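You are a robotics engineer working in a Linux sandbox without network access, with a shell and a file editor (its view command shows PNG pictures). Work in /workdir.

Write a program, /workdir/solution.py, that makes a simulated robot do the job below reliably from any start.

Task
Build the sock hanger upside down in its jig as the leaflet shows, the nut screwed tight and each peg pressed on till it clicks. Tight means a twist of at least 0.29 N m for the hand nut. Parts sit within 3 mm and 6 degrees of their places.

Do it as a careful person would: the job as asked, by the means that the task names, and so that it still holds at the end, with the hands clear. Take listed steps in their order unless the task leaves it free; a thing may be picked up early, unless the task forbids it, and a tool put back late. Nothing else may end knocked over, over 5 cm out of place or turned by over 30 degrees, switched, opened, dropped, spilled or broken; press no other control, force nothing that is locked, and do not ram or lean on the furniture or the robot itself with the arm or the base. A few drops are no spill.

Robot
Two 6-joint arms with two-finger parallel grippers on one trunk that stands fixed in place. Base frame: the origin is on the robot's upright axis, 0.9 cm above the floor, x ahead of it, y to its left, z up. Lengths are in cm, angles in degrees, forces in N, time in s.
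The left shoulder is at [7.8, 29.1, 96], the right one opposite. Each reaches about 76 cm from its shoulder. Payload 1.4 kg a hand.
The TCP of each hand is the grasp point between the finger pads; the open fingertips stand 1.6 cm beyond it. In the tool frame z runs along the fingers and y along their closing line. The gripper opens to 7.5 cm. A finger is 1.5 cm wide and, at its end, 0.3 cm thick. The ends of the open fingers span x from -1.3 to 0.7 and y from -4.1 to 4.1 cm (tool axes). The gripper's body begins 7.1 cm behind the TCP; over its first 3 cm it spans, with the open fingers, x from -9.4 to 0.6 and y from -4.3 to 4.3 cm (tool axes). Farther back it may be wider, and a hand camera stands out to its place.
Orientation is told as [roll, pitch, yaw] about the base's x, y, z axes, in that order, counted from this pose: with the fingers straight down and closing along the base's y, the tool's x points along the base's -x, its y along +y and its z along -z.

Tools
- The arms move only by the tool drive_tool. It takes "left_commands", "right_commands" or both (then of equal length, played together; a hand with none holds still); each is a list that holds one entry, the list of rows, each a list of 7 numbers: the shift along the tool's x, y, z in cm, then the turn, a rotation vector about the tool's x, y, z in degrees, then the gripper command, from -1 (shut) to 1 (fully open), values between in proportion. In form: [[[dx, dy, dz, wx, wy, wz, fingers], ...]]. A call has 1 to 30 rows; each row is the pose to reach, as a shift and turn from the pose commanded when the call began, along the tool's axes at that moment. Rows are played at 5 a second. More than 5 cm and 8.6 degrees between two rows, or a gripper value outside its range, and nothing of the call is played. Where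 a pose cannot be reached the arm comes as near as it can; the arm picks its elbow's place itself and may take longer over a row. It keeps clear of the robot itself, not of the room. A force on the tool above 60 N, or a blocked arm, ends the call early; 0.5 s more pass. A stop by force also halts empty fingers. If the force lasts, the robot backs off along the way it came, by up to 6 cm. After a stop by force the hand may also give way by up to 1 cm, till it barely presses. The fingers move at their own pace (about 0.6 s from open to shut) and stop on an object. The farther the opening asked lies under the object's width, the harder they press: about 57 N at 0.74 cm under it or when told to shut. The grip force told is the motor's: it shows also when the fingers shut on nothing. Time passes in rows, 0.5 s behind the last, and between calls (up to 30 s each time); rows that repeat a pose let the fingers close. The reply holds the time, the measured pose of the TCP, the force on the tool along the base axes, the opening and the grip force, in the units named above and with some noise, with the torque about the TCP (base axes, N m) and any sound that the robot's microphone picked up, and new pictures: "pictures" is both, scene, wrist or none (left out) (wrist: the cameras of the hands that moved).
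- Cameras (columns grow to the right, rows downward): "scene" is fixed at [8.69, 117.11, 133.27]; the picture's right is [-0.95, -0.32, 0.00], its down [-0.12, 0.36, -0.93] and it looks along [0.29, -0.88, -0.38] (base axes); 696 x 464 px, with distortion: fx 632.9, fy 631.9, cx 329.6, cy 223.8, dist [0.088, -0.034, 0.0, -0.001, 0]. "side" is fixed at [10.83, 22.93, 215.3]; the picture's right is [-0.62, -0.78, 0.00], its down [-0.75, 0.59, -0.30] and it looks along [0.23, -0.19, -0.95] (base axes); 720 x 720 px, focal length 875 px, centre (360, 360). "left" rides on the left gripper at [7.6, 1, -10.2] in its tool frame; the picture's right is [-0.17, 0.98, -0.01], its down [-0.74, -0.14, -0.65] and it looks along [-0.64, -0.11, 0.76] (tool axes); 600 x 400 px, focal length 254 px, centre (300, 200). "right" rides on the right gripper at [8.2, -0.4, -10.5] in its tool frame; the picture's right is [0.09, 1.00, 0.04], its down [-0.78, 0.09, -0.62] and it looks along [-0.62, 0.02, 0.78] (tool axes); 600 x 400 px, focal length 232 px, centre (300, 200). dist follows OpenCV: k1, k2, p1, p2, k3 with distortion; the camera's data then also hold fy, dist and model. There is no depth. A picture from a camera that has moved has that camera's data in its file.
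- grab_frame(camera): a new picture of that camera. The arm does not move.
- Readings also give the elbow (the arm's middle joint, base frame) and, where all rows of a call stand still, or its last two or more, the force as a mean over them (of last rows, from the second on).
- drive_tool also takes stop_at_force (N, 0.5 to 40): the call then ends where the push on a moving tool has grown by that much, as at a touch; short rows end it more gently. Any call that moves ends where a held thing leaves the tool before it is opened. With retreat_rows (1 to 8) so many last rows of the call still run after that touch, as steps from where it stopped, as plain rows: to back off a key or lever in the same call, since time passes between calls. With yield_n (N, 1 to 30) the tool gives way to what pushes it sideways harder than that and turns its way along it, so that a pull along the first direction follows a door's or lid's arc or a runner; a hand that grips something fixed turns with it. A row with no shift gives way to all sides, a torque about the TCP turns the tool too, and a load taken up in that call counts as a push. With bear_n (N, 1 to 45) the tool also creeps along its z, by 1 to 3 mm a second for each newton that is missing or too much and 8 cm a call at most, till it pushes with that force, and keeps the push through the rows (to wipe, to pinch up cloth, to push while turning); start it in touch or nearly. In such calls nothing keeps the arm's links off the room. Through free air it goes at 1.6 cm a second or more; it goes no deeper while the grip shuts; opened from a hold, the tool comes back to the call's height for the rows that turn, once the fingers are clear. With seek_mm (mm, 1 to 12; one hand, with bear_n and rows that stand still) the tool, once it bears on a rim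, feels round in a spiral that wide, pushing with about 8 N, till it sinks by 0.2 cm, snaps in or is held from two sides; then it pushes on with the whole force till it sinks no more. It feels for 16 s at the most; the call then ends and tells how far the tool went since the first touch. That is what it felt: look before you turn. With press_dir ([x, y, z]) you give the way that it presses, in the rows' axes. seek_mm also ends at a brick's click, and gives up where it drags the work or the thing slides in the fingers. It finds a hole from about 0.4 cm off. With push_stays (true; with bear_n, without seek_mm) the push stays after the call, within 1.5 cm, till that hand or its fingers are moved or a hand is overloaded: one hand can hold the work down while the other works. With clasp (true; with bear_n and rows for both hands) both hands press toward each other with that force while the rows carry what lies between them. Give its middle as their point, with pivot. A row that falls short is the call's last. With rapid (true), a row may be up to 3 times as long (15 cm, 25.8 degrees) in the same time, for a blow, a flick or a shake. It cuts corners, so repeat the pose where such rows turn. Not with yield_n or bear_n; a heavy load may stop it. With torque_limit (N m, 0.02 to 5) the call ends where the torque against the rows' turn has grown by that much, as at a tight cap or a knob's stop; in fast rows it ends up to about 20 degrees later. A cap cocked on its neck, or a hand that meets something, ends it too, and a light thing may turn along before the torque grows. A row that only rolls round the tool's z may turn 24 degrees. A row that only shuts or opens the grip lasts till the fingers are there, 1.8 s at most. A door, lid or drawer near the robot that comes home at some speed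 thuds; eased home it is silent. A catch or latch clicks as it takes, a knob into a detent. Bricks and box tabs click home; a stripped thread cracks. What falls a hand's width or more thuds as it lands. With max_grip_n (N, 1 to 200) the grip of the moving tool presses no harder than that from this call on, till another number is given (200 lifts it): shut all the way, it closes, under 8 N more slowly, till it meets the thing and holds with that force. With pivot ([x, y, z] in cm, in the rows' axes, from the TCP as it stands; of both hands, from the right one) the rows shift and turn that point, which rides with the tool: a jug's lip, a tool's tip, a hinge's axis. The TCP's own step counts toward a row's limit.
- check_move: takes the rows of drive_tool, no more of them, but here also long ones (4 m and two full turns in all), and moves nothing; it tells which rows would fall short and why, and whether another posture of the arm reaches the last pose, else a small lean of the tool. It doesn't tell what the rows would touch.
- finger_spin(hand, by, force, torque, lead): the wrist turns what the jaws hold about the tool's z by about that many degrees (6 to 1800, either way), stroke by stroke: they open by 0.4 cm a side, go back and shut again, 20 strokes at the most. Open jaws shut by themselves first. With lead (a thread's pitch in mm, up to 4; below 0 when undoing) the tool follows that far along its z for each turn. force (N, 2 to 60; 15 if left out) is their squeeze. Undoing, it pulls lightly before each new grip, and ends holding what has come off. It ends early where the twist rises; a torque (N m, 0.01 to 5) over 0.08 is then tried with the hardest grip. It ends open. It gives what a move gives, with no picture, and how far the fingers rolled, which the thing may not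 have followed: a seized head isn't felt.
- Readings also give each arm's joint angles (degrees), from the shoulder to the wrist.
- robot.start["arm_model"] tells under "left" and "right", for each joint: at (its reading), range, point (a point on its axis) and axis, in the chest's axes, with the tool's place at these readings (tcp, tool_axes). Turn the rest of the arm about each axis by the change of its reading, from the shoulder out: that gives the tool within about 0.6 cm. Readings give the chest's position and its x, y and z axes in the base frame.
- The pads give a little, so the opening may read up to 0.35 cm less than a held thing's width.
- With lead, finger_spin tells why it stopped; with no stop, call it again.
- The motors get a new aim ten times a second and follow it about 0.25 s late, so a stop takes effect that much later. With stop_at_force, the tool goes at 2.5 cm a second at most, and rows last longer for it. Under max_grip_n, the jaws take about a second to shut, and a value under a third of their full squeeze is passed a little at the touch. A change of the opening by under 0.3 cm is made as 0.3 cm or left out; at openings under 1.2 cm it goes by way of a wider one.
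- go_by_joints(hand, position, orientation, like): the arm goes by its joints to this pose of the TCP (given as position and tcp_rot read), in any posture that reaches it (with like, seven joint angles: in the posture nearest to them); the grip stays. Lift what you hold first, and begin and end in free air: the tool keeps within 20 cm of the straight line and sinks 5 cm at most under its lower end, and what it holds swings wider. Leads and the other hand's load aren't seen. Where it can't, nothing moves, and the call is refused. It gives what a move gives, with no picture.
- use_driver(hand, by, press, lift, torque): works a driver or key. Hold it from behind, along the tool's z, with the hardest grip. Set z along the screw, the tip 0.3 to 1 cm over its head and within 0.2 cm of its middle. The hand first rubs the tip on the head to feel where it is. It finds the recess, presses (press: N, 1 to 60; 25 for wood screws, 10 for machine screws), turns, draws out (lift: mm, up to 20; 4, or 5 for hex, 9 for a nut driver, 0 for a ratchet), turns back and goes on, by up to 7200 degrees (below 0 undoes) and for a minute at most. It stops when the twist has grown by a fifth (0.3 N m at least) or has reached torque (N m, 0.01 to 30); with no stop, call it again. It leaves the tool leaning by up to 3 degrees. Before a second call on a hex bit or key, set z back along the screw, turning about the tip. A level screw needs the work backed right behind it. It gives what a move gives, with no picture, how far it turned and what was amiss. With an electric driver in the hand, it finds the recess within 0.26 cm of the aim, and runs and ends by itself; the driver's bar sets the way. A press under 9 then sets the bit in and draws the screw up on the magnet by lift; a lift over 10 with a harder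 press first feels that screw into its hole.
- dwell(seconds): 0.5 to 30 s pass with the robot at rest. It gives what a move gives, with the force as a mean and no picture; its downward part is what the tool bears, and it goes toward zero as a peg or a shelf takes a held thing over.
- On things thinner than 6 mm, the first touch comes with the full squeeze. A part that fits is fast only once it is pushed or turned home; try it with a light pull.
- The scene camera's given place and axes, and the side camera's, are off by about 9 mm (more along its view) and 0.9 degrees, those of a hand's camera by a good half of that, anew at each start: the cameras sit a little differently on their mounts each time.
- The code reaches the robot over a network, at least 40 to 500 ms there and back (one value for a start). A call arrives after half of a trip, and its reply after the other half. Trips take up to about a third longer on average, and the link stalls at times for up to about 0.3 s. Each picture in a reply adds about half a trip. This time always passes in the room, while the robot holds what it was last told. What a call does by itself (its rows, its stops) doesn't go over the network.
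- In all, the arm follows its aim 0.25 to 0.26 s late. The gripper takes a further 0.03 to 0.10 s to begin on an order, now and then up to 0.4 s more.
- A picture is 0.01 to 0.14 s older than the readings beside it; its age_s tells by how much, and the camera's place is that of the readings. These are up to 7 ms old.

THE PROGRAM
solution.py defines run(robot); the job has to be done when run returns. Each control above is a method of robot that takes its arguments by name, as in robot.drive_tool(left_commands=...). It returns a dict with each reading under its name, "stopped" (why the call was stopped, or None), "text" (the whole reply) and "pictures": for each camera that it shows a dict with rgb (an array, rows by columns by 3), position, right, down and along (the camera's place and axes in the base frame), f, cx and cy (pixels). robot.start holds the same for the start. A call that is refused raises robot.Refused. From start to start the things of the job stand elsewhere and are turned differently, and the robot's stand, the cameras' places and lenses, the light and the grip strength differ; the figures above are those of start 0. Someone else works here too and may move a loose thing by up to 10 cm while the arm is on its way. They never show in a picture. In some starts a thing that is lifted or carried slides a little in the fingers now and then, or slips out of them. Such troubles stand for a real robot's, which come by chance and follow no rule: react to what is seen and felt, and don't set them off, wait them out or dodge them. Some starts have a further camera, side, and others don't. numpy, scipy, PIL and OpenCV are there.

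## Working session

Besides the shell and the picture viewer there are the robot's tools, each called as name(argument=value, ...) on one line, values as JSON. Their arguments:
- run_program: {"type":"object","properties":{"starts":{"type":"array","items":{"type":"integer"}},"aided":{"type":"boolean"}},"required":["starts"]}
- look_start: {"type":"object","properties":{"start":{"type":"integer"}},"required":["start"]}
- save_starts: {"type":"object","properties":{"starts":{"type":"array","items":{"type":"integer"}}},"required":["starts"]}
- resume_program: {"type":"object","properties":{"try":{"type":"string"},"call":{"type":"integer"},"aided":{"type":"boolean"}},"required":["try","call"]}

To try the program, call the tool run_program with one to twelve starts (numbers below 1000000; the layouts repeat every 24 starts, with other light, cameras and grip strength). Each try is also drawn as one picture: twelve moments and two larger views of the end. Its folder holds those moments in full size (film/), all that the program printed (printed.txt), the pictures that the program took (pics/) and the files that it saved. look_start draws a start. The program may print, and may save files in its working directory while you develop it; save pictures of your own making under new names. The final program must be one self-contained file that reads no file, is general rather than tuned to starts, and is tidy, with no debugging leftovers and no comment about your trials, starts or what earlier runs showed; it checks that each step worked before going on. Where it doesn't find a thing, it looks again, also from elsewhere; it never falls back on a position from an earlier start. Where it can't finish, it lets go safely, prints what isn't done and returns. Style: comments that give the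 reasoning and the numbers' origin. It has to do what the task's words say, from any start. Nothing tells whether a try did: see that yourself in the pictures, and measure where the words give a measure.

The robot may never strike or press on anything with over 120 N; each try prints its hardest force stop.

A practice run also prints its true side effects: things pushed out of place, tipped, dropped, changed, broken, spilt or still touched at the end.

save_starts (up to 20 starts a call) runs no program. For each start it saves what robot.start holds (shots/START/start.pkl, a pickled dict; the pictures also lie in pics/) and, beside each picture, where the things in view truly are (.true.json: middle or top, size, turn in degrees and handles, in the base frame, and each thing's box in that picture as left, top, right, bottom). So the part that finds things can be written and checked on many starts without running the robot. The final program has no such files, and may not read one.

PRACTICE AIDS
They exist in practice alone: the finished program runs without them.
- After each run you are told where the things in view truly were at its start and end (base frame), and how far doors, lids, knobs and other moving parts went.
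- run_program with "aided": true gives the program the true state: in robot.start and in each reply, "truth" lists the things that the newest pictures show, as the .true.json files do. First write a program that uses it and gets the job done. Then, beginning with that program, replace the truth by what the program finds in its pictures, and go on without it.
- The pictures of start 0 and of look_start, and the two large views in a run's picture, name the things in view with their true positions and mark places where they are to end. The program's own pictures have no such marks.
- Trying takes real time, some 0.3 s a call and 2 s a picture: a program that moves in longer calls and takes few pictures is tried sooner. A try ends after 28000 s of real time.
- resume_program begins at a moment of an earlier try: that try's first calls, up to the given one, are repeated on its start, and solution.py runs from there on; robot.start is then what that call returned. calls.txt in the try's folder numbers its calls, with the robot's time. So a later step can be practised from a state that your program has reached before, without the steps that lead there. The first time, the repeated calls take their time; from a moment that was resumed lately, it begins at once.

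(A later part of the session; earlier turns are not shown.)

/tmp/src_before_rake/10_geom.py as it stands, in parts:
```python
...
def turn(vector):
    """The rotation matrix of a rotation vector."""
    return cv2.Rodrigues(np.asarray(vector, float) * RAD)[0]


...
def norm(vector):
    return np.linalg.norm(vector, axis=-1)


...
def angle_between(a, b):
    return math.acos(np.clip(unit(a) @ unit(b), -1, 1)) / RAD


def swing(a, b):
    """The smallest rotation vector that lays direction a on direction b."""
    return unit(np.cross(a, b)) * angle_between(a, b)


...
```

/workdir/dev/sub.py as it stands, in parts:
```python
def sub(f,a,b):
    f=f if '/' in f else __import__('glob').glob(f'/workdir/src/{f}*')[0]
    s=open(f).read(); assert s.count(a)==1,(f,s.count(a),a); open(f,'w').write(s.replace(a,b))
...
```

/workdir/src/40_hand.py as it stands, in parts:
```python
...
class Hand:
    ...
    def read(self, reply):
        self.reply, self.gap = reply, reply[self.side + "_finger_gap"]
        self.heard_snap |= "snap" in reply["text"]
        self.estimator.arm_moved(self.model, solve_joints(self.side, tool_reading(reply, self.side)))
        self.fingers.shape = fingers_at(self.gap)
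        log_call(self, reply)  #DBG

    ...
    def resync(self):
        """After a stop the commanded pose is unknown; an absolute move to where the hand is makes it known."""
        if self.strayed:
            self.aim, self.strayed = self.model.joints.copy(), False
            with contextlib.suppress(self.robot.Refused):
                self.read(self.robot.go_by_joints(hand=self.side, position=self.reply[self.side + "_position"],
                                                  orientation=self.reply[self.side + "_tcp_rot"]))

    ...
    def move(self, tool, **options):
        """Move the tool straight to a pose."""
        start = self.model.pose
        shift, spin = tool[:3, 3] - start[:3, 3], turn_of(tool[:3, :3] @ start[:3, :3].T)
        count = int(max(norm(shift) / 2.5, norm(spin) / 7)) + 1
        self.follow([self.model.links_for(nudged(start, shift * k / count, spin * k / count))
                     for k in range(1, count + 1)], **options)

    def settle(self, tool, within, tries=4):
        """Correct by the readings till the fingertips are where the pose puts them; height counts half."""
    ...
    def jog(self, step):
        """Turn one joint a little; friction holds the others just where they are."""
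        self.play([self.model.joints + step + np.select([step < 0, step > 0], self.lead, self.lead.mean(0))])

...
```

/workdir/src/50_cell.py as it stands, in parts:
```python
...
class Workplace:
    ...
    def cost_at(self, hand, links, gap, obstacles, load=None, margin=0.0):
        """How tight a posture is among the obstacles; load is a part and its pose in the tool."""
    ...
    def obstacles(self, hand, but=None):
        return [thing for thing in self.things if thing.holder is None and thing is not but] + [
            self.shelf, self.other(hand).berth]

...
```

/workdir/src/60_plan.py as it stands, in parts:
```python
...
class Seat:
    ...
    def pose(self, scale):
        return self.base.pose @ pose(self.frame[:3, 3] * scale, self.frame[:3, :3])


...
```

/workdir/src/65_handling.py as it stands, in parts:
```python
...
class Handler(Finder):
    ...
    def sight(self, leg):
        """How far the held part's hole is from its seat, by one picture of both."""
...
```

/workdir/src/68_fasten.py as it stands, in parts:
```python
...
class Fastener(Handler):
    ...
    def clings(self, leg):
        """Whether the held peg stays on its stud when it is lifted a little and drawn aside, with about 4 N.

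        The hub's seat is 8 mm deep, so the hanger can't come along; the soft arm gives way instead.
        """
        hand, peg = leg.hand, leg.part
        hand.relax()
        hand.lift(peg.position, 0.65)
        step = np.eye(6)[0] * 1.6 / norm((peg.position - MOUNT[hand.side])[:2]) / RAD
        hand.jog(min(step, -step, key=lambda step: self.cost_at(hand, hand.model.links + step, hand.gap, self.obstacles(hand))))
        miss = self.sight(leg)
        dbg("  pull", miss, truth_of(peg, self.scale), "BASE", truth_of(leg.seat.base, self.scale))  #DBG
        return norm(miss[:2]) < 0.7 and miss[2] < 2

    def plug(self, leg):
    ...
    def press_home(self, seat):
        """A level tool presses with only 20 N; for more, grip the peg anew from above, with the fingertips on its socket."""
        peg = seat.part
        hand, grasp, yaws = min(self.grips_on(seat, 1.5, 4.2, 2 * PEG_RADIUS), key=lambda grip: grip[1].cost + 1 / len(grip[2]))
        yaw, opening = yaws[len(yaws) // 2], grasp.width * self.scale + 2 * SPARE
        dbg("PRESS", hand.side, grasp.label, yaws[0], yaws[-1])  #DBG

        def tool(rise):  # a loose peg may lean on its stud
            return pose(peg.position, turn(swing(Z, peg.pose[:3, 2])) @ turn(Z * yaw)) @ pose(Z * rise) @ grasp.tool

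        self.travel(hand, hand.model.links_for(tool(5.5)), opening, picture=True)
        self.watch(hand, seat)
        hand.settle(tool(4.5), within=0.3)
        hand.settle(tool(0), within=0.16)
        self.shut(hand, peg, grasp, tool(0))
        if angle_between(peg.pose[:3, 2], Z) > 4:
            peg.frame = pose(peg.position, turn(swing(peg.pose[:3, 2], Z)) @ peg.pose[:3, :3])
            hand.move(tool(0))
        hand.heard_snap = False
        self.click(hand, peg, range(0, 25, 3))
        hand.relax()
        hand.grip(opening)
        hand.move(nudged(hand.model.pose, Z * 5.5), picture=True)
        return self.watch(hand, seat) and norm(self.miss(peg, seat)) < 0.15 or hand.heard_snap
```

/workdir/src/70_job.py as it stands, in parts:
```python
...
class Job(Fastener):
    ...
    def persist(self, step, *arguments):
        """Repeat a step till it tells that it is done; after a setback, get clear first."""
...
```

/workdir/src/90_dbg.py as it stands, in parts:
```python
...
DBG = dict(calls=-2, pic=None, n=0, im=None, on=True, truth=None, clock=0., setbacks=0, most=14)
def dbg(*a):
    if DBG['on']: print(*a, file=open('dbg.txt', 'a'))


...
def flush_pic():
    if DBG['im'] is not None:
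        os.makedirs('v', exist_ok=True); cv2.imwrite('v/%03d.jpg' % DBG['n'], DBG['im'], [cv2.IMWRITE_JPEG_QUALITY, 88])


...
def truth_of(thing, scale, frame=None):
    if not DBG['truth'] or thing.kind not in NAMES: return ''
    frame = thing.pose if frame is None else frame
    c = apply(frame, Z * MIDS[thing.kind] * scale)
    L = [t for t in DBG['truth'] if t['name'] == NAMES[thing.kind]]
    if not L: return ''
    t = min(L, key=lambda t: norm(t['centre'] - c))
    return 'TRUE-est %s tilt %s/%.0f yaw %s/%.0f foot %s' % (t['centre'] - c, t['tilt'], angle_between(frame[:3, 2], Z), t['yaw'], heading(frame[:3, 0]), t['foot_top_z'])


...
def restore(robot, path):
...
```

```bash
cd /workdir && cat dev/resume.py; cat dev/callof.sh; cat dev/build.py; grep -n "SAVED blue2.5" runs/042_start18/dbg.txt | tail -4
```

```text
def run(robot):
    import glob, re
    for f in sorted(glob.glob('/workdir/runs/*/dbg.txt'))[::-1]:
        names = [m.group(1) for m in re.finditer(r'SAVED (\S+) clock (\S+)', open(f).read()) if abs(float(m.group(2)) - robot.start['clock']) < 0.051]
        if names:
            job, *_ = restore(robot, f.replace('dbg.txt', names[-1] + '.pkl'))
            if norm(np.subtract(job.hands[0].reply['left_position'], robot.start['left_position'])) < 1.5 and norm(np.subtract(job.hands[1].reply['right_position'], robot.start['right_position'])) < 1.5: break
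    else:
        raise SystemExit('no checkpoint')
    dbg('RESUME', f, names)
    try:
        if not job.seats: job.persist(job.make_ready)
        for m in KIT:
            job.persist(job.fill, m)
            if m == globals().get('UNTIL'): return
        job.persist(job.withdraw)
    finally:
        flush_pic()
#!/bin/bash
# callof.sh RUN START : checkpoints with their call numbers
d=$(ls -d /workdir/runs/*$1_start$2); grep "^SAVED" $d/dbg.txt | awk '{c[$2]=$4} END{for(k in c) print c[k], k}' | sort -n | while read t n; do echo -n "$n=$(awk -v t=$t '$2==t{print $1}' $d/calls.txt | tail -1) "; done; echo
import glob,sys,re
final='final' in sys.argv
extra=[a for a in sys.argv[1:] if a.endswith('.py')]
out=[]
for f in sorted(glob.glob('/workdir/src/*.py'))+extra:
    if final and '_dbg' in f: continue
    for l in open(f):
        if final and l.rstrip().endswith('#DBG'): continue
        out.append(l)
s=''.join(out).rstrip()+'\n'
compile(s,'solution.py','exec')
open('/workdir/solution.py','w').write(s); print(s.count('\n'),'lines')
5135:SAVED blue2.5 clock 2583.4
5197:SAVED blue2.5 clock 2617.2
5259:SAVED blue2.5 clock 2654.9
5331:SAVED blue2.5 clock 2696.3
```

```bash
cd /workdir && cat > /tmp/e.py <<'EOF'
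exec(open('/workdir/dev/sub.py').read())
sub('68','''        hand.jog(min(step, -step, key=lambda step: self.cost_at(hand, hand.model.links + step, hand.gap, self.obstacles(hand))))
        miss = self.sight(leg)
        dbg("  pull", miss, truth_of(peg, self.scale), "BASE", truth_of(leg.seat.base, self.scale))  #DBG
        return norm(miss[:2]) < 0.7 and miss[2] < 2
''','''        step = min(step, -step, key=lambda step: self.cost_at(hand, hand.model.links + step, hand.gap, self.obstacles(hand)))
        for _ in range(2):  # one that stands as high as the stud's top may be held there by friction: draw again
            hand.jog(step)
            miss = self.sight(leg)
            dbg("  pull", miss, truth_of(peg, self.scale), "BASE", truth_of(leg.seat.base, self.scale))  #DBG
            if norm(miss[:2]) > 0.7 or not 0.8 < miss[2] < 2:
                break
        return norm(miss[:2]) < 0.7 and miss[2] < 2
''')
sub('68','''        if angle_between(peg.pose[:3, 2], Z) > 4:
            peg.frame = pose(peg.position, turn(swing(peg.pose[:3, 2], Z)) @ peg.pose[:3, :3])
            hand.move(tool(0))
''','''        aside = self.miss(peg, seat) * (1, 1, 0)
        dbg("  aside", aside, truth_of(peg, self.scale), "BASE", truth_of(seat.base, self.scale))  #DBG
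        if angle_between(peg.pose[:3, 2], Z) > 4 or norm(aside) > 0.15:  # set it upright and over the stud's middle
            peg.frame = pose(peg.position - aside, turn(swing(peg.pose[:3, 2], Z)) @ peg.pose[:3, :3])
            hand.move(tool(0), free=False)
            hand.settle(tool(0), within=0.12)
''')
EOF
python /tmp/e.py; sed -n 5259,5345p runs/042_start18/dbg.txt | grep -v "pulse want\|^      \|^     line\|line_up\|travel<\|click<\|  press" | sed 's/TRUE-est/T/g; s/  */ /g; s/\[ /[/g; s/ yaw [-0-9.\/]*//g' | cut -c1-170; awk '$2==2654.9 || $2==1977.7' runs/042_start18/calls.txt | cut -c1-80; grep -n "class Seat" -A14 src/60_plan.py; grep -n "def track" -A25 src/55_find.py src/50_cell.py | cut -c1-200
```

```text
SAVED blue2.5 clock 2654.9
 CONFIRM 0.55/0.65 0.40/0.46 shift 0.06 T [0.45 0.37 0.11] tilt 1/1 foot [82.7, 87.9]
 CONFIRM 0.57/0.45 0.34/0.30 shift 0.10 T [0.47 0.36 0.11] tilt 1/1 foot [82.7, 87.9]
 CONFIRM 0.64/0.67 0.46/0.44 shift 0.13 T [0.47 0.36 0.1 ] tilt 1/1 foot [82.7, 87.9]
PRESS right (0, 1.5, 0, 12) 131 -93
 . t2671.7 r pulse<settle<press_home [42.2 -16.82 90.83] lag [0.5 -0.4 -0.2 -0. -0.1 0.7] F [-2.0, -1.0, -1.6] gap 4.11 
 . t2673.5 r move<settle [42.29 -16.84 85.94] lag [0.2 0.9 1.3 -1.7 -0. 0.1] F [-0.2, -0.3, 3.8] gap 4.11 
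 at grasp err [0.05 0.03 0.14] T [0.44 0.37 0.08] tilt 1/1 foot [82.7, 87.9]
 . t2674.9 r grip<shut<press_home [42.4 -16.8 85.86] lag [0.2 1. 1.1 -1.2 -0. 0.1] F [0.7, 2.0, 3.4] gap 1.04 
 . t2692.9 r relax<press_home<fill [42.36 -16.74 85.66] lag [0.5 1.1 0.8 -0.4 0.6 0.3] F [-4.3, -1.6, 5.7] gap 1.0 
 . t2694.4 r grip<press_home<fill [42.32 -16.76 85.63] lag [0.5 1. 0.7 -0.4 0.6 0.4] F [-1.7, -0.7, 2.8] gap 4.11 
 . t2696.3 r move<press_home [42.32 -16.9 91.3 ] lag [-0. -2.1 -0.8 0.7 0.2 0.1] F [-0.1, 2.5, -4.5] gap 4.11 
SAVED blue2.5 clock 2696.3
 CONFIRM 0.45/0.59 0.32/0.43 shift 0.12 T [0.46 0.35 0.07] tilt 1/1 foot [82.7, 87.9]
 CONFIRM 0.60/0.73 0.39/0.41 shift 0.33 T [0.47 0.37 0.11] tilt 1/1 foot [82.7, 87.9]
1046 1977.7 s drive_tool
1516 2654.9 s drive_tool
91:class Seat:
92-    """A part's place on the thing that carries it."""
93-
94-    def __init__(self, base, frame):
95-        self.base, self.frame, self.part = base, frame, None
96-        self.fast = self.tried = False  # whether the part is home for good, and whether that has been tried
97-
98-    def pose(self, scale):
99-        return self.base.pose @ pose(self.frame[:3, 3] * scale, self.frame[:3, :3])
100-
101-
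102-class Planner:
103-    REGRIP = 4.0  # the cost of laying a part down on the way
104-
105-    def __init__(self, place):
src/50_cell.py:48:    def track(self, hand, picture, thing, scatter=3, support=0.6):
src/50_cell.py-49-        """Fit a known thing and believe the fit if it is sound; tells whether it was."""
src/50_cell.py-50-        fit = self.fit(hand, picture, thing)
src/50_cell.py-51-        sound = fit.support > support and fit.outline > (50 if fit.shown > 0.2 else 140) and fit.surprise < 6
src/50_cell.py-52-        if sound:
src/50_cell.py-53-            self.estimator.believe(hand.model, fit, scatter)
src/50_cell.py-54-        return sound
src/50_cell.py-55-
src/50_cell.py-56-    def look(self, hand, things):
src/50_cell.py-57-        picture = hand.picture()
src/50_cell.py-58-        return [self.track(hand, picture, thing) for thing in things]
src/50_cell.py-59-
src/50_cell.py-60-    def calibrate(self, hand):
src/50_cell.py-61-        """Find a camera's place on its bracket from the fingers, seen wide open and nearly shut."""
src/50_cell.py-62-        picture = hand.picture()
src/50_cell.py-63-        fits = [self.fit(hand, picture, hand.fingers, guess=picture.pose[:3, 2] * depth) for depth in np.arange(-1.5, 1.6, 0.5)]
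src/50_cell.py-64-        best = max(fits, key=lambda fit: fit.support)
src/50_cell.py-65-        if best.support > 0.6:  # weak evidence first: it only brings the guess near enough for the filter to be linear
src/50_cell.py-66-            self.estimator.believe(hand.model, best, 30)
src/50_cell.py-67-        self.track(hand, picture, hand.fingers)
src/50_cell.py-68-        hand.grip(2.0, picture=True)
src/50_cell.py-69-        self.look(hand, [hand.fingers])
src/50_cell.py-70-
src/50_cell.py-71-    def cost_at(self, hand, links, gap, obstacles, load=None, margin=0.0):
src/50_cell.py-72-        """How tight a posture is among the obstacles; load is a part and its pose in the tool."""
src/50_cell.py-73-        tool, points, room = hand.points(links, gap)
```

```bash
cd /workdir && cat > dev/resume2.py <<'EOF'

def run(robot):
    job, *_ = restore(robot, '/workdir/runs/042_start18/blue2.5.pkl')
    for hand in job.hands:
        hand.read(robot.start); hand.opening = min(hand.gap, 7.5); hand.strayed = True
    for hand in job.hands:
        hand.resync()
    try:
        job.persist(job.fill, 'blue')
    finally:
        flush_pic()
EOF
python dev/build.py dev/resume2.py
```

```text
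2772 lines
```

resume_program(try="042_start18", call=1046, aided=true)

```text
start 18: the program ran to its end; ended at 2090 s after 73 calls; force stops 0; side effects: none; picture: runs/043_start18/film.png
truly, at the start (base frame, cm): hanger arm middle [37.2, 28.9, 74.3], turned -153.0 degrees; hanger arm middle [40.4, 8.8, 74.3], turned 177.0 degrees; hanger arm middle [68.7, 6.5, 74.3], turned 63.0 degrees; hanger arm middle [43.2, 24.4, 74.3], turned 12.0 degrees; clamp disc middle [64.2, 28.6, 73.7], turned -133.0 degrees; swivel peg middle [48.8, -15.5, 74.9], turned 65.0 degrees; swivel peg middle [30.6, 5.1, 74.0], turned 95.0 degrees; swivel peg middle [65.7, -21.3, 74.0], turned 145.0 degrees; swivel peg middle [42.5, -3.2, 74.9], turned -106.0 degrees; swivel peg middle [36.2, -16.2, 74.0], turned 36.0 degrees; swivel peg middle [54.0, -50.9, 74.0], turned -164.0 degrees; swivel peg middle [55.4, -17.9, 74.5], turned -81.0 degrees; swivel peg middle [36.7, -7.2, 74.0], turned 112.0 degrees; hand nut middle [59.8, -2.3, 75.4], turned -33.0 degrees; swivel peg middle [69.7, -35.3, 74.0], turned 16.0 degrees; hanger hub middle [52.0, -4.8, 79.0], turned -80.0 degrees
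truly, at the end (base frame, cm): hanger arm middle [57.1, 2.1, 81.7], turned 53.0 degrees; hanger arm middle [46.9, -11.8, 81.7], turned -126.0 degrees; hanger arm middle [44.9, 0.3, 81.7], turned 144.0 degrees; hanger arm middle [58.8, -9.9, 81.7], turned -38.0 degrees; clamp disc middle [51.9, -4.8, 82.2], turned 134.0 degrees; swivel peg middle [58.3, -9.5, 84.4], turned -138.0 degrees; swivel peg middle [63.4, -13.4, 84.4], turned -156.0 degrees; swivel peg middle [45.6, -0.2, 84.4], turned 144.0 degrees; swivel peg middle [60.6, 6.7, 84.4], turned -140.0 degrees; swivel peg middle [56.7, 1.5, 84.4], turned 156.0 degrees; swivel peg middle [43.5, -16.4, 84.4], turned 159.0 degrees; swivel peg middle [47.3, -11.2, 84.4], turned -83.0 degrees; swivel peg middle [40.3, 3.6, 84.4], turned -20.0 degrees; hand nut middle [52.0, -4.8, 83.8], turned 169.0 degrees; swivel peg middle [69.7, -35.3, 74.0], turned 16.0 degrees; hanger hub middle [52.0, -4.8, 79.0], turned -80.0 degrees
```

```bash
cd /workdir && cat runs/043_start18/dbg.txt | grep -v "pulse want\|^      \|^     line\|line_up\|travel<\|click<" | sed 's/TRUE-est/T/g; s/  */ /g; s/\[ /[/g; s/ yaw [-0-9.\/]*//g' | cut -c1-170 | head -40
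```

```text
 . t1977.7 l run<<module><_run_code<_run_module_as_main [14.95 47.17 102.6 ] lag [0.2 0.4 -2.1 -0.1 -0.1 -0.1] F [1.4, 1.6, -0.3] gap 2.29 
 . t1977.7 r run<<module><_run_code<_run_module_as_main [41.18 -16.46 93.32] lag [-0.9 3.1 -3.4 1. -1.1 -1.3] F [-8.5, -4.0, -2.0] gap 7.47 
 . t1978.9 l resync<run<<module><_run_code [14.95 47.17 102.59] lag [0. 0. -0. 0. 0. 0.] F [-0.2, 0.7, -0.4] gap 2.29 
 . t1979.9 r resync<run<<module><_run_code [41.24 -16.46 93.38] lag [0.1 0.1 0. 0.1 0.1 -0. ] F [1.7, 0.2, 1.2] gap 7.47 
 CONFIRM 0.28/0.95 0.28/0.75 shift 0.32 T [0.73 0.64 0.09] tilt 3/1 foot [82.6, 87.9]
PRESS right (0, 1.5, 0, 12) 131 -93
 . t1991.5 r pulse<settle<press_home [42.27 -16.35 90.64] lag [0.1 -0.7 0.2 -0.3 0.1 0.4] F [1.2, 1.0, -0.9] gap 4.18 
 . t1993.1 r move<settle [42.37 -16.43 86.1 ] lag [-0.4 1.3 1.1 -1.9 1. 0.1] F [0.8, 1.2, 4.0] gap 4.18 
 . t1994.3 r pulse<settle<press_home [42.54 -16.46 86.1 ] lag [0. -0.2 0.1 -0.3 0. 0.2] F [2.3, 0.2, 1.0] gap 4.18 
 . t1995.6 r pulse<settle<press_home [42.55 -16.49 86.09] lag [0.2 -0.1 0. -0.3 -0.1 0.3] F [0.3, -0.4, -0.1] gap 4.18 
 at grasp err [0.07 0.09 0.22] T [0.48 0.39 0.01] tilt 3/3 foot [82.6, 87.9]
 . t1997.0 r grip<shut<press_home [42.56 -16.48 86.1 ] lag [0.2 -0.1 0.1 -0.3 -0.1 0.3] F [0.8, 0.1, 0.3] gap 1.63 
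 aside [0.09 0.39 0. ] T [0.48 0.39 0.01] tilt 3/3 foot [82.6, 87.9] BASE T [0.48 0.49 0.02] tilt 0/0 foot [80.6, 82.7]
 . t1998.4 r move<press_home [42.63 -16.94 86.03] lag [-0.5 1.5 -1.4 1.9 1.3 -0.9] F [-8.5, -2.3, -0.8] gap 1.63 
 . t1999.6 r pulse<settle<press_home [42.66 -16.93 86.08] lag [0.1 -0.3 0.2 -0.1 -0.2 0.3] F [3.1, 0.7, 0.7] gap 1.63 
 . t2000.8 r pulse<settle<press_home [42.65 -16.95 86.07] lag [0.1 -0.2 0. 0. -0.2 0.3] F [4.0, 2.2, 0.8] gap 1.63 
 . t2002.1 r pulse<settle<press_home [42.62 -16.97 86.06] lag [0.3 -0.3 0.2 -0.1 -0.2 0.3] F [4.2, 0.0, 0.6] gap 1.63 
 . t2003.3 r pulse<settle<press_home [42.56 -17.04 86.01] lag [0.3 -0.2 -0.1 0. -0.1 0.4] F [1.9, 0.3, 0.6] gap 1.63 
 press 9 [5.0, 3.0, 9.1] [-0.06 -0.01 -0.24] False
 press 10 [1.0, 0.6, 8.7] [-0.08 -0.01 -0.27] False
 press 11 [2.6, 0.1, 8.1] [-0.09 -0.03 -0.3 ] False
 press 13 [3.5, 0.8, 10.9] [-0.09 -0.01 -0.31] False
 press 14 [0.3, 0.5, 11.7] [-0.13 -0.02 -0.35] False
 press 16 [-0.2, 0.0, 10.8] [-0.15 -0.02 -0.7 ] False
 press 18 [3.4, 1.0, 14.1] [-0.16 0.01 -0.75] False
 press 20 [0.1, 0.2, 13.3] [-0.24 -0.01 -1.02] False
 press 22 [-0.2, 0.3, 15.3] [-0.29 -0.01 -1.2 ] True
 . t2013.9 r relax<press_home<fill [42.48 -17.01 84.99] lag [0.2 -0.2 0.4 -0.3 0.3 0.2] F [1.2, -0.1, 2.2] gap 1.63 
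 . t2015.3 r grip<press_home<fill [42.49 -17.01 85. ] lag [0.3 -0.1 0.3 -0.2 0.3 0.2] F [4.1, 1.3, 0.7] gap 4.14 
 . t2017.2 r move<press_home [42.54 -17.1 90.69] lag [-0.1 -1.6 -1.4 1.5 0. -0.7] F [-0.4, 0.7, -4.8] gap 4.14 
SAVED blue3.0 clock 2017.2
PICK peg blue right (2.85, -0.47, 180, 24) (-10, 0) [35.43 -5.14 74.11] cost 5.9 seat
 . t2024.5 r move<settle [36.49 -8.45 76.72] lag [0.6 1.1 0.8 -1.5 -1.1 -0.9] F [1.2, -1.3, 3.6] gap 3.33 
 . t2026.4 r move<pick [36.1 -8.48 75.08] lag [0.5 1.3 0.3 -1. -1.2 0.7] F [2.0, -1.4, 4.3] gap 3.33 
 . t2027.6 r pulse<settle<pick [36.67 -8.71 75.05] lag [0.3 -0.3 -0. -0.1 0.9 0.2] F [1.2, 0.4, -1.3] gap 3.33 
 . t2028.9 r pulse<settle<pick [36.49 -8.46 75.13] lag [0.3 -0.4 0. -0.3 -0.4 0.2] F [1.0, -0.7, -1.3] gap 3.33 
 at grasp err [0.01 0.05 -0.05] T [0.45 0.49 -0.02] tilt 93/92 foot [73.1, 74.9]
 . t2030.3 r grip<shut<pick [36.47 -8.47 75.12] lag [0.3 -0.3 -0.1 -0.2 -0.3 0.1] F [1.8, -0.7, -0.2] gap 1.04 
 . t2031.9 r move<pick [36.72 -8.39 78.84] lag [-0.1 -1.6 -1.1 1.5 -0.1 -0.7] F [1.2, 1.1, -3.9] gap 1.04 
 lifted gap 1.04 T [0.3 0.37 -0.05] tilt 93/93 foot [76.8, 78.7]
```

```bash
cd /workdir && python dev/build.py
```

```text
2759 lines
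```

run_program(starts=[25,27,28,30,32,33,34,35], aided=true)

```text
start 25: the program ran to its end; ended at 1757 s after 1081 calls; force stops 0; side effects: none; picture: runs/044_start25/film.png
truly, at the start (base frame, cm): hanger arm middle [47.1, 7.4, 75.4], turned -170.0 degrees; hanger arm middle [66.1, 11.6, 75.4], turned 134.0 degrees; hanger arm middle [38.2, 17.1, 75.4], turned -74.0 degrees; hanger arm middle [64.8, 21.1, 75.4], turned 15.0 degrees; clamp disc middle [46.2, 17.2, 74.8], turned 146.0 degrees; swivel peg middle [52.9, -38.6, 76.0], turned -130.0 degrees; swivel peg middle [34.7, -40.1, 75.1], turned 57.0 degrees; swivel peg middle [63.2, -38.9, 75.1], turned 106.0 degrees; swivel peg middle [50.9, -54.5, 75.1], turned 52.0 degrees; swivel peg middle [52.5, -18.6, 76.1], turned -133.0 degrees; swivel peg middle [43.6, -49.8, 75.1], turned 167.0 degrees; swivel peg middle [42.4, -32.3, 76.0], turned 163.0 degrees; swivel peg middle [34.4, -51.4, 75.1], turned 88.0 degrees; hand nut middle [34.2, -25.4, 75.7], turned -96.0 degrees; swivel peg middle [60.1, -29.5, 75.1], turned -86.0 degrees; pin board middle [47.8, -35.7, 75.2], turned -85.0 degrees
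truly, at the end (base frame, cm): hanger arm middle [57.0, -15.8, 83.6], turned -44.0 degrees; hanger arm middle [43.8, -16.2, 83.6], turned -132.0 degrees; hanger arm middle [56.7, -2.6, 83.6], turned 45.0 degrees; hanger arm middle [43.5, -2.8, 83.6], turned 136.0 degrees; clamp disc middle [50.2, -9.2, 84.1], turned 155.0 degrees; swivel peg middle [44.4, -15.6, 86.6], turned -89.0 degrees; swivel peg middle [61.5, -20.2, 86.5], turned -169.0 degrees; swivel peg middle [44.0, -3.4, 86.6], turned 122.0 degrees; swivel peg middle [61.1, 1.9, 86.5], turned 150.0 degrees; swivel peg middle [56.2, -3.1, 86.5], turned 150.0 degrees; swivel peg middle [39.6, -20.8, 86.5], turned -102.0 degrees; swivel peg middle [56.4, -15.2, 86.5], turned -103.0 degrees; swivel peg middle [39.0, 1.5, 86.6], turned -46.0 degrees; hand nut middle [50.2, -9.3, 85.9], turned 57.0 degrees; swivel peg middle [50.2, -9.3, 89.1], turned -154.0 degrees; pin board middle [47.8, -35.7, 75.2], turned -85.0 degrees
The sock hanger is built: the nut is tight and every peg is home.

start 27: the program ran to its end; ended at 1620 s after 994 calls; force stops 0; side effects: none; picture: runs/044_start27/film.png
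truly, at the start (base frame, cm): hanger arm middle [31.9, 18.2, 75.6], turned -89.0 degrees; hanger arm middle [41.1, 18.1, 75.6], turned 93.0 degrees; hanger arm middle [27.2, 2.9, 75.6], turned -84.0 degrees; hanger arm middle [38.6, 3.4, 75.6], turned 167.0 degrees; clamp disc middle [61.9, 6.8, 75.0], turned 38.0 degrees; swivel peg middle [38.9, -26.1, 75.8], turned -82.0 degrees; swivel peg middle [58.4, -43.1, 75.3], turned 177.0 degrees; swivel peg middle [51.3, -35.9, 75.6], turned 60.0 degrees; swivel peg middle [64.5, -17.0, 75.3], turned 169.0 degrees; swivel peg middle [63.8, -12.8, 75.3], turned 7.0 degrees; swivel peg middle [52.8, -52.2, 75.3], turned -111.0 degrees; swivel peg middle [29.8, -27.2, 75.3], turned 75.0 degrees; swivel peg middle [36.1, -32.9, 76.2], turned -38.0 degrees; hand nut middle [66.4, -32.4, 75.9], turned 64.0 degrees; swivel peg middle [32.6, -37.7, 75.3], turned 171.0 degrees; hanger hub middle [45.4, -12.1, 80.4], turned -87.0 degrees
truly, at the end (base frame, cm): hanger arm middle [51.9, -17.9, 83.1], turned -42.0 degrees; hanger arm middle [51.3, -5.7, 83.1], turned 47.0 degrees; hanger arm middle [39.6, -18.6, 83.1], turned -131.0 degrees; hanger arm middle [39.0, -6.2, 83.1], turned 138.0 degrees; clamp disc middle [45.4, -12.0, 83.5], turned 8.0 degrees; swivel peg middle [50.8, -6.2, 85.8], turned -153.0 degrees; swivel peg middle [35.8, -22.9, 85.8], turned -86.0 degrees; swivel peg middle [39.6, -6.7, 85.8], turned 123.0 degrees; swivel peg middle [34.8, -2.3, 85.8], turned -161.0 degrees; swivel peg middle [51.4, -17.3, 85.8], turned 118.0 degrees; swivel peg middle [55.3, -1.5, 85.8], turned 149.0 degrees; swivel peg middle [40.1, -18.0, 85.8], turned 135.0 degrees; swivel peg middle [56.2, -21.7, 85.8], turned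 -174.0 degrees; hand nut middle [45.4, -12.1, 85.2], turned 34.0 degrees; swivel peg middle [45.4, -12.0, 88.1], turned -83.0 degrees; pin board middle [40.8, -40.5, 75.4], turned -93.0 degrees
The sock hanger is built: the nut is tight and every peg is home.

start 28: the program ran to its end; ended at 1260 s after 727 calls; force stops 0; side effects: none; picture: runs/044_start28/film.png
truly, at the start (base frame, cm): hanger arm middle [25.7, 30.4, 74.4], turned -103.0 degrees; hanger arm middle [42.5, 24.8, 74.4], turned -11.0 degrees; hanger arm middle [38.4, 35.5, 74.4], turned 171.0 degrees; hanger arm middle [38.4, 16.5, 74.4], turned 161.0 degrees; clamp disc middle [62.1, 25.4, 73.8], turned -113.0 degrees; swivel peg middle [35.0, -17.7, 74.1], turned -108.0 degrees; swivel peg middle [30.3, -37.0, 74.1], turned -123.0 degrees; swivel peg middle [49.2, -3.7, 75.0], turned -72.0 degrees; swivel peg middle [22.0, -1.3, 74.1], turned 80.0 degrees; swivel peg middle [49.1, -16.9, 74.9], turned 96.0 degrees; swivel peg middle [33.3, -38.7, 74.1], turned 114.0 degrees; swivel peg middle [42.2, -23.3, 74.9], turned 171.0 degrees; swivel peg middle [34.4, -23.3, 74.1], turned -83.0 degrees; hand nut middle [30.8, -1.0, 75.6], turned 59.0 degrees; swivel peg middle [49.4, 17.2, 74.1], turned -168.0 degrees; hanger hub middle [40.0, 0.8, 79.2], turned -93.0 degrees
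truly, at the end (base frame, cm): hanger arm middle [46.6, 6.6, 81.9], turned 41.0 degrees; hanger arm middle [45.8, -5.6, 81.9], turned -47.0 degrees; hanger arm middle [34.4, 7.5, 81.9], turned 129.0 degrees; hanger arm middle [33.3, -4.8, 81.9], turned -141.0 degrees; clamp disc middle [40.0, 0.9, 82.4], turned 119.0 degrees; swivel peg middle [34.8, 6.9, 84.7], turned 163.0 degrees; swivel peg middle [30.6, 12.0, 84.7], turned -122.0 degrees; swivel peg middle [46.0, 6.1, 84.7], turned 118.0 degrees; swivel peg middle [28.8, -8.5, 84.7], turned -107.0 degrees; swivel peg middle [33.9, -4.3, 84.7], turned 125.0 degrees; swivel peg middle [49.8, -9.9, 84.7], turned -94.0 degrees; swivel peg middle [45.3, -5.1, 84.7], turned -80.0 degrees; swivel peg middle [51.0, 10.4, 84.7], turned 162.0 degrees; hand nut middle [40.0, 0.8, 84.1], turned -69.0 degrees; swivel peg middle [40.0, 0.9, 87.1], turned 84.0 degrees
The sock hanger is built: the nut is tight and every peg is home.

start 30: the program crashed; ended at 2331 s after 1165 calls; force stops 0; side effects: none; picture: runs/044_start30/film.png
truly, at the start (base frame, cm): hanger arm middle [37.3, 17.2, 75.4], turned -97.0 degrees; hanger arm middle [47.2, 28.8, 75.4], turned -115.0 degrees; hanger arm middle [52.1, 17.9, 75.4], turned 179.0 degrees; hanger arm middle [61.0, 35.2, 75.4], turned -2.0 degrees; clamp disc middle [69.5, 13.8, 74.8], turned -146.0 degrees; swivel peg middle [64.6, -14.7, 75.1], turned 49.0 degrees; swivel peg middle [46.3, -19.3, 75.9], turned -97.0 degrees; swivel peg middle [59.9, -21.0, 75.1], turned 71.0 degrees; swivel peg middle [32.1, -11.8, 75.1], turned -157.0 degrees; swivel peg middle [51.4, -40.4, 75.1], turned -51.0 degrees; swivel peg middle [35.5, -12.4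, 75.1], turned -121.0 degrees; swivel peg middle [41.9, -3.5, 76.0], turned 49.0 degrees; swivel peg middle [55.3, -39.1, 75.1], turned -42.0 degrees; hand nut middle [41.6, 3.7, 76.6], turned 50.0 degrees; swivel peg middle [69.0, -7.8, 75.1], turned -52.0 degrees; pin board middle [43.1, -25.9, 75.2], turned -79.0 degrees
truly, at the end (base frame, cm): hanger arm middle [44.4, -6.5, 82.9], turned -140.0 degrees; hanger arm middle [57.8, 4.7, 82.9], turned 41.0 degrees; hanger arm middle [45.5, 5.8, 82.9], turned 131.0 degrees; hanger arm middle [56.7, -7.6, 82.9], turned -49.0 degrees; clamp disc middle [51.1, -0.9, 83.3], turned -14.0 degrees; swivel peg middle [57.2, 4.2, 85.6], turned -171.0 degrees; swivel peg middle [41.7, 10.2, 85.6], turned 161.0 degrees; swivel peg middle [45.0, -6.0, 85.6], turned 156.0 degrees; swivel peg middle [62.2, 8.5, 85.7], turned 131.0 degrees; swivel peg middle [56.2, -7.0, 85.6], turned -110.0 degrees; swivel peg middle [60.5, -12.0, 85.6], turned -96.0 degrees; swivel peg middle [46.0, 5.2, 85.6], turned -139.0 degrees; swivel peg middle [39.9, -10.1, 85.6], turned 100.0 degrees; hand nut middle [51.1, -0.9, 85.0], turned 1.0 degrees; swivel peg middle [76.2, 3.6, 75.1], turned -2.0 degrees; hanger hub middle [51.1, -0.9, 80.2], turned -96.0 degrees
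Traceback (most recent call last):
  File "solution.py", line 2626, in persist
    if step(*arguments):
       ~~~~^^^^^^^^^^^^
  File "solution.py", line 2600, in fill
    self.advance(material, [seat for seat in seats if seat.part is None])
    ~~~~~~~~~~~~^^^^^^^^^^^^^^^^^^^^^^^^^^^^^^^^^^^^^^^^^^^^^^^^^^^^^^^^^
  File "solution.py", line 2574, in advance
    raise Setback(f"no {material} {KIT[material][0]} is in sight and in reach")
<run_path>.Setback: no red peg is in sight and in reach

During handling of the above exception, another exception occurred:

Traceback (most recent call last):
  File "solution.py", line 2655, in run
    job.build()
    ~~~~~~~~~^^
  File "solution.py", line 2637, in build
    self.persist(self.fill, material)
    ~~~~~~~~~~~~^^^^^^^^^^^^^^^^^^^^^
  File "solution.py", line 2630, in persist
    dbg("SETBACK", setback); DBG["setbacks"] += 1; assert DBG["setbacks"] < DBG["most"]  #DBG
                                                          ^^^^^^^^^^^^^^^^^^^^^^^^^^^^^
AssertionError

start 32: the program ran to its end; ended at 2080 s after 1163 calls; force stops 0; side effects: none; picture: runs/044_start32/film.png
truly, at the start (base frame, cm): hanger arm middle [48.8, 25.8, 74.3], turned 29.0 degrees; hanger arm middle [63.5, 20.7, 74.3], turned 46.0 degrees; hanger arm middle [53.8, 6.4, 74.3], turned 139.0 degrees; hanger arm middle [74.5, -7.5, 74.3], turned -137.0 degrees; clamp disc middle [39.8, -4.0, 73.7], turned -155.0 degrees; swivel peg middle [55.4, -17.8, 74.9], turned 165.0 degrees; swivel peg middle [42.7, -25.5, 74.4], turned 169.0 degrees; swivel peg middle [60.1, -30.7, 74.0], turned -30.0 degrees; swivel peg middle [46.7, -45.5, 74.8], turned -24.0 degrees; swivel peg middle [69.0, -37.7, 74.0], turned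 39.0 degrees; swivel peg middle [45.9, -51.4, 74.0], turned -136.0 degrees; swivel peg middle [53.0, -26.0, 74.0], turned -114.0 degrees; swivel peg middle [56.1, -40.2, 74.0], turned 154.0 degrees; hand nut middle [30.9, -34.2, 74.5], turned -25.0 degrees; swivel peg middle [35.4, -14.6, 74.0], turned -37.0 degrees; pin board middle [42.6, -36.5, 74.1], turned -117.0 degrees
truly, at the end (base frame, cm): hanger arm middle [49.5, -3.1, 81.7], turned 121.0 degrees; hanger arm middle [58.6, -17.8, 81.7], turned -59.0 degrees; hanger arm middle [61.5, -6.1, 81.7], turned 30.0 degrees; hanger arm middle [46.7, -15.1, 81.7], turned -147.0 degrees; clamp disc middle [54.0, -10.4, 82.2], turned -68.0 degrees; swivel peg middle [60.8, -6.5, 84.4], turned -179.0 degrees; swivel peg middle [61.5, -22.7, 84.4], turned 106.0 degrees; swivel peg middle [49.9, -3.7, 84.4], turned 117.0 degrees; swivel peg middle [41.9, -18.1, 84.4], turned 108.0 degrees; swivel peg middle [47.3, -14.7, 84.4], turned 108.0 degrees; swivel peg middle [66.5, -3.3, 84.4], turned 152.0 degrees; swivel peg middle [58.2, -17.2, 84.4], turned -179.0 degrees; swivel peg middle [46.6, 1.8, 84.4], turned 154.0 degrees; hand nut middle [54.0, -10.5, 83.8], turned 97.0 degrees; swivel peg middle [53.9, -10.5, 86.8], turned -161.0 degrees; pin board middle [42.6, -36.3, 74.1], turned -116.0 degrees
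The sock hanger is built: the nut is tight and every peg is home.

start 33: the program ran to its end; ended at 1490 s after 1003 calls; force stops 0; side effects: none; picture: runs/044_start33/film.png
truly, at the start (base frame, cm): hanger arm middle [32.9, 45.0, 74.5], turned -73.0 degrees; hanger arm middle [29.9, 28.4, 74.5], turned -96.0 degrees; hanger arm middle [43.0, 38.5, 74.5], turned -73.0 degrees; hanger arm middle [49.2, 32.7, 74.5], turned -74.0 degrees; clamp disc middle [62.0, 47.6, 73.9], turned 17.0 degrees; swivel peg middle [64.9, -23.0, 74.2], turned 147.0 degrees; swivel peg middle [62.9, 17.4, 74.2], turned 114.0 degrees; swivel peg middle [65.4, -5.2, 74.2], turned -64.0 degrees; swivel peg middle [30.9, 12.8, 74.2], turned -103.0 degrees; swivel peg middle [45.0, -16.0, 75.0], turned -78.0 degrees; swivel peg middle [35.2, 0.1, 74.2], turned -95.0 degrees; swivel peg middle [49.1, -30.9, 74.2], turned 88.0 degrees; swivel peg middle [63.7, -12.9, 74.2], turned 86.0 degrees; hand nut middle [50.5, 4.2, 75.6], turned -116.0 degrees; swivel peg middle [49.0, -10.8, 75.0], turned -126.0 degrees; hanger hub middle [48.9, 11.8, 79.2], turned -79.0 degrees
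truly, at the end (base frame, cm): hanger arm middle [41.8, 16.7, 81.9], turned 145.0 degrees; hanger arm middle [44.2, 4.7, 81.9], turned -124.0 degrees; hanger arm middle [53.6, 19.0, 81.9], turned 57.0 degrees; hanger arm middle [56.2, 7.3, 81.9], turned -31.0 degrees; clamp disc middle [48.9, 11.9, 82.4], turned -26.0 degrees; swivel peg middle [42.4, 16.3, 84.6], turned -151.0 degrees; swivel peg middle [37.1, 20.0, 84.6], turned 74.0 degrees; swivel peg middle [44.6, 5.3, 84.6], turned 160.0 degrees; swivel peg middle [56.8, 23.9, 84.6], turned 148.0 degrees; swivel peg middle [55.6, 7.7, 84.6], turned -135.0 degrees; swivel peg middle [61.2, 4.3, 84.6], turned 29.0 degrees; swivel peg middle [53.2, 18.4, 84.6], turned -154.0 degrees; swivel peg middle [40.9, -0.1, 84.7], turned 129.0 degrees; hand nut middle [48.9, 11.9, 84.1], turned 108.0 degrees; swivel peg middle [48.9, 11.8, 87.0], turned -73.0 degrees
The sock hanger is built: the nut is tight and every peg is home.

start 34: the program ran to its end; ended at 1831 s after 1094 calls; force stops 2, the hardest at 60 N; side effects: none; picture: runs/044_start34/film.png
truly, at the start (base frame, cm): hanger arm middle [44.3, 32.3, 75.6], turned 70.0 degrees; hanger arm middle [51.9, 39.2, 75.6], turned -46.0 degrees; hanger arm middle [33.4, 34.8, 75.6], turned 90.0 degrees; hanger arm middle [41.8, 21.1, 75.6], turned 173.0 degrees; clamp disc middle [65.4, 28.6, 75.0], turned -70.0 degrees; swivel peg middle [59.9, 5.2, 76.2], turned -99.0 degrees; swivel peg middle [64.4, -30.4, 75.3], turned -77.0 degrees; swivel peg middle [42.7, -13.0, 75.3], turned -144.0 degrees; swivel peg middle [38.8, -10.8, 75.3], turned -18.0 degrees; swivel peg middle [53.8, -17.9, 76.1], turned 177.0 degrees; swivel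 peg middle [60.7, -14.7, 75.8], turned 4.0 degrees; swivel peg middle [44.4, 1.7, 76.2], turned -45.0 degrees; swivel peg middle [59.5, -10.1, 75.3], turned 77.0 degrees; hand nut middle [46.9, -34.8, 75.8], turned -169.0 degrees; swivel peg middle [45.6, -22.0, 76.1], turned 106.0 degrees; hanger hub middle [51.5, 5.6, 80.3], turned -88.0 degrees
truly, at the end (base frame, cm): hanger arm middle [58.0, -0.2, 83.0], turned -40.0 degrees; hanger arm middle [57.4, 11.9, 83.0], turned 47.0 degrees; hanger arm middle [45.0, 11.4, 83.0], turned 138.0 degrees; hanger arm middle [45.7, -1.1, 83.1], turned -130.0 degrees; clamp disc middle [51.5, 5.5, 83.5], turned 13.0 degrees; swivel peg middle [56.9, 11.4, 85.8], turned 159.0 degrees; swivel peg middle [42.1, -5.5, 85.8], turned -147.0 degrees; swivel peg middle [57.4, 0.3, 85.8], turned -87.0 degrees; swivel peg middle [61.4, 16.1, 85.8], turned 139.0 degrees; swivel peg middle [46.2, -0.5, 85.8], turned 147.0 degrees; swivel peg middle [62.4, -3.9, 85.8], turned -155.0 degrees; swivel peg middle [45.6, 10.9, 85.7], turned -176.0 degrees; swivel peg middle [40.8, 15.3, 85.8], turned 127.0 degrees; hand nut middle [51.4, 5.5, 85.2], turned -11.0 degrees; swivel peg middle [51.4, 5.5, 88.2], turned -177.0 degrees
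The sock hanger is built: the nut is tight and every peg is home.

start 35: the program ran to its end; ended at 1610 s after 926 calls; force stops 0; side effects: none; picture: runs/044_start35/film.png
truly, at the start (base frame, cm): hanger arm middle [30.8, 11.1, 74.7], turned -82.0 degrees; hanger arm middle [35.0, 14.6, 74.7], turned -83.0 degrees; hanger arm middle [52.6, 20.1, 74.7], turned 63.0 degrees; hanger arm middle [60.9, 10.5, 74.7], turned -17.0 degrees; clamp disc middle [31.8, 26.5, 74.1], turned -97.0 degrees; swivel peg middle [28.0, -10.7, 74.4], turned 105.0 degrees; swivel peg middle [59.2, -43.0, 74.4], turned -171.0 degrees; swivel peg middle [50.4, -46.4, 74.4], turned 163.0 degrees; swivel peg middle [62.6, -5.7, 74.4], turned 121.0 degrees; swivel peg middle [38.4, -8.8, 75.3], turned -44.0 degrees; swivel peg middle [31.8, -27.3, 74.4], turned -116.0 degrees; swivel peg middle [59.6, -35.5, 74.4], turned -84.0 degrees; swivel peg middle [38.5, -33.2, 75.2], turned 53.0 degrees; hand nut middle [40.1, -49.0, 74.9], turned 94.0 degrees; swivel peg middle [59.3, -21.6, 74.8], turned -87.0 degrees; hanger hub middle [46.8, -7.6, 79.5], turned -88.0 degrees
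truly, at the end (base frame, cm): hanger arm middle [40.9, -14.1, 82.2], turned -132.0 degrees; hanger arm middle [53.4, -13.5, 82.2], turned -41.0 degrees; hanger arm middle [52.9, -1.1, 82.2], turned 48.0 degrees; hanger arm middle [40.4, -1.6, 82.2], turned 138.0 degrees; clamp disc middle [46.9, -7.6, 82.7], turned -83.0 degrees; swivel peg middle [52.8, -13.0, 85.0], turned -130.0 degrees; swivel peg middle [37.0, -18.5, 85.0], turned -86.0 degrees; swivel peg middle [41.4, -13.5, 85.0], turned -62.0 degrees; swivel peg middle [56.8, 3.3, 85.0], turned 152.0 degrees; swivel peg middle [52.3, -1.6, 85.0], turned 126.0 degrees; swivel peg middle [57.8, -17.3, 85.0], turned -168.0 degrees; swivel peg middle [40.9, -2.1, 85.0], turned -139.0 degrees; swivel peg middle [36.0, 2.3, 85.0], turned -101.0 degrees; hand nut middle [46.9, -7.6, 84.4], turned 52.0 degrees; swivel peg middle [47.0, -7.5, 87.5], turned -153.0 degrees; pin board middle [45.7, -32.8, 74.4], turned -90.0 degrees
The sock hanger is built: the nut is tight and every peg is home.
```

```bash
cd /workdir && python dev/brief.py 044 30 | cut -c1-200
```

```text
  74 STOCK 0.966 
  74 CLEAR? dark [41.41 3.3 75.09] 0.9 0.9
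  74 v196  dark l x0.0 y0 t34 s30/0 (41,3) c8.2 relay |T
 106 CLEAR? yellow [39.99 -5.99 75.95] 2.3 2.3
 106 v201  yellow l x2.7 y-90 t44 s0/0 (40,-6) c13.7 relay |T
 137 CLEAR? yellow [ 62.32 -17.42 74.96] 6.3 1.6
 137 v206  yellow r x2.9 y0 t44 s0/0 (62,-17) c12.3 relay |T
 180 CLEAR? blue [ 36.5 -10.72 75.01] 8.1 2.7
 180 v212  blue r x2.7 y90 t44 s0/0 (36,-11) c15.0 relay |T
 213 CLEAR? red [67.19 -6.71 75.1 ] None None
 213 v217  RAKE? red [68.78 -8.75 74.24] [('l', -2.9, array([-5.2, -9.1]), 2)] |
 213 v217  teal l x-4.2 y180 t-24 s0/0 (37,17) c1.9 relay |
 239 v220  RAKE? red [68.76 -8.75 74.23] [('l', -5.2, array([-5.2, -9.1]), None)] | !the arm sits oddly in the fingers
 288 CLEAR? teal [ 53.63 -13.66 75.06] 0.3 None
 288 CLEAR? red [67.22 -6.54 75.06] None 13.6
 288 v225  RAKE? red [68.83 -8.55 74.24] [('l', -1.4, array([-5.2, -9.1]), 2), (' |
 288 v225  teal r x-4.2 y180 t-24 s0/0 (54,-14) c1.3 relay | !the arm is not where it was
 328 CLEAR? red [67.21 -6.58 75.07] None None
 328 v228  RAKE? red [68.77 -8.63 74.24] [('l', -1.4, array([-5.2, -9.1]), 2), (' |
 328 v228  teal r x3.6 y0 t-24 s-20/0 (53,-13) c6.0 relay | !the arm sits oddly in the fingers
 373 CLEAR? teal [ 70.14 -20.24 74.25] None None
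 373 v234  RAKE? teal [ 70.13 -20.24 74.26] [('l', 3.0, array([-5.3, -9.1]), 2),  |
 392 CLEAR? red [67.47 -6.7 75.11] None None
 392 v237  RAKE? red [68.99 -8.78 74.29] [('l', -1.6, array([5.2, 9.1]), 2)] |
 392 v237  teal l x3.6 y0 t-24 s0/0 (47,28) c2.2 relay |
 419 v240  RAKE? red [68.99 -8.77 74.29] [('l', -3.7, array([5.2, 9.1]), None)] |
 457 v245  RAKE? red [71.82 -4.79 74.3 ] [('l', -5.3, array([1.5, 8.5]), None)] |
 495 v249  RAKE? red [73.74 -0.63 74.3 ] [('l', -2.2, array([ 1.8, 10.3]), None)] |
 543 v255  RAKE? red [75.59 2.15 74.32] [('l', -0.4, array([1.5, 8.5]), None)] |
 592 v261  RAKE? red [76.16 2.78 74.32] [] |T
 612 CLEAR? red [76.26 5.34 75.18] None None
 612 v263  RAKE? red [76.15 2.77 74.33] [] |
 612 v263  teal r x-2.4 y0 t44 s0/0 (44,24) c2.2 seat |hllC
 669 v275  teal l x-2.4 y0 t44 s0/0 (61,35) c1.6 seat |hllC
 718 v285  teal l x-2.4 y180 t24 s0/0 (52,17) c1.8 seat |hlC
 751 v294  RAKE? teal [ 62.72 -20.02 74.34] [('r', -2.8, array([-5.1, -1.8]), Non |
 779 v297  teal r x-0.8 y-120 t32 s0/0 (60,-21) c22.8 relay |T
 820 v303  teal r x0.6 y180 t44 s0/0 (44,16) c4.0 seat |hhllllllhlslslslsllhlllllswwwwC
1078 v356  RAKE? orange [69.64 13.11 74.34] [('l', -5.6, array([-8.1, -2.9]), Non |
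1106 v359  RAKE? orange [68.11 10.98 74.34] [('l', -5.0, array([-4.3, 7.4]), None |
1125 v361  orange l x0.0 y0 t44 s345/0 (64,18) c1.8 seat |hlwC
1156 v371  dark l x0.0 y0 t44 s30/0 (64,24) c1.4 seat |hlC
1187 v380  TIGHTEN right (0, 0.4, 0, 42) 96 -37 |ooooooooooooooooooT
1668 v399  yellow r x2.9 y0 t-24 s-10/0 (56,-29) c3.5 seat |hhlspC
1723 v415  PRESS left (0, 1.5, 0, 34) -2 -58 |(22)
1756 v417  yellow r x3.7 y0 t0 s0/0 (49,-39) c4.6 seat |hls(22)C
1817 v431  yellow l x2.9 y180 t44 s0/0 (58,23) c1.6 seat |hls(22)C
1874 v441  yellow r x2.9 y0 t44 s0/0 (57,-24) c10.2 relay |T
1916 v446  yellow l x2.9 y0 t-12 s0/0 (42,19) c1.4 seat |hlspC
1976 v457  PRESS right (0, 1.5, 0, 12) 138 -79 |(28)
2011 v459  blue l x2.9 y0 t-12 s0/0 (34,-11) c1.5 seat |hls(16)C
2068 v469  blue r x2.9 y180 t34 s0/0 (64,-28) c2.9 seat |hhhlUhls(25)C
2149 v485  blue r x3.7 y180 t34 s0/0 (46,-17) c3.0 seat |hls(20)C
2199 v495  blue r x2.9 y0 t34 s0/0 (53,-38) c10.4 relay |T
2232 v500  blue l x2.9 y0 t-12 s0/0 (39,18) c1.1 seat |hls(20)C
2286 v510  RAKE? red [76.1 3.02 74.34] [] | !no red peg is in sight and in reach
2291 v510  RAKE? red [76.1 3.02 74.34] [] | !no red peg is in sight and in reach
2295 v510  RAKE? red [76.1 3.02 74.34] [] | !no red peg is in sight and in reach
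2300 v510  RAKE? red [76.1 3.02 74.34] [] | !no red peg is in sight and in reach
2305 v510  RAKE? red [76.1 3.02 74.34] [] | !no red peg is in sight and in reach
2309 v510  RAKE? red [76.1 3.02 74.34] [] | !no red peg is in sight and in reach
2313 v510  RAKE? red [76.1 3.02 74.34] [] | !no red peg is in sight and in reach
2318 v510  RAKE? red [76.1 3.02 74.34] [] | !no red peg is in sight and in reach
2322 v510  RAKE? red [76.1 3.02 74.34] [] | !no red peg is in sight and in reach
2326 v510  RAKE? red [76.1 3.02 74.34] [] | !no red peg is in sight and in reach
2331 v510  RAKE? red [76.1 3.02 74.34] [] | !no red peg is in sight and in reach
```

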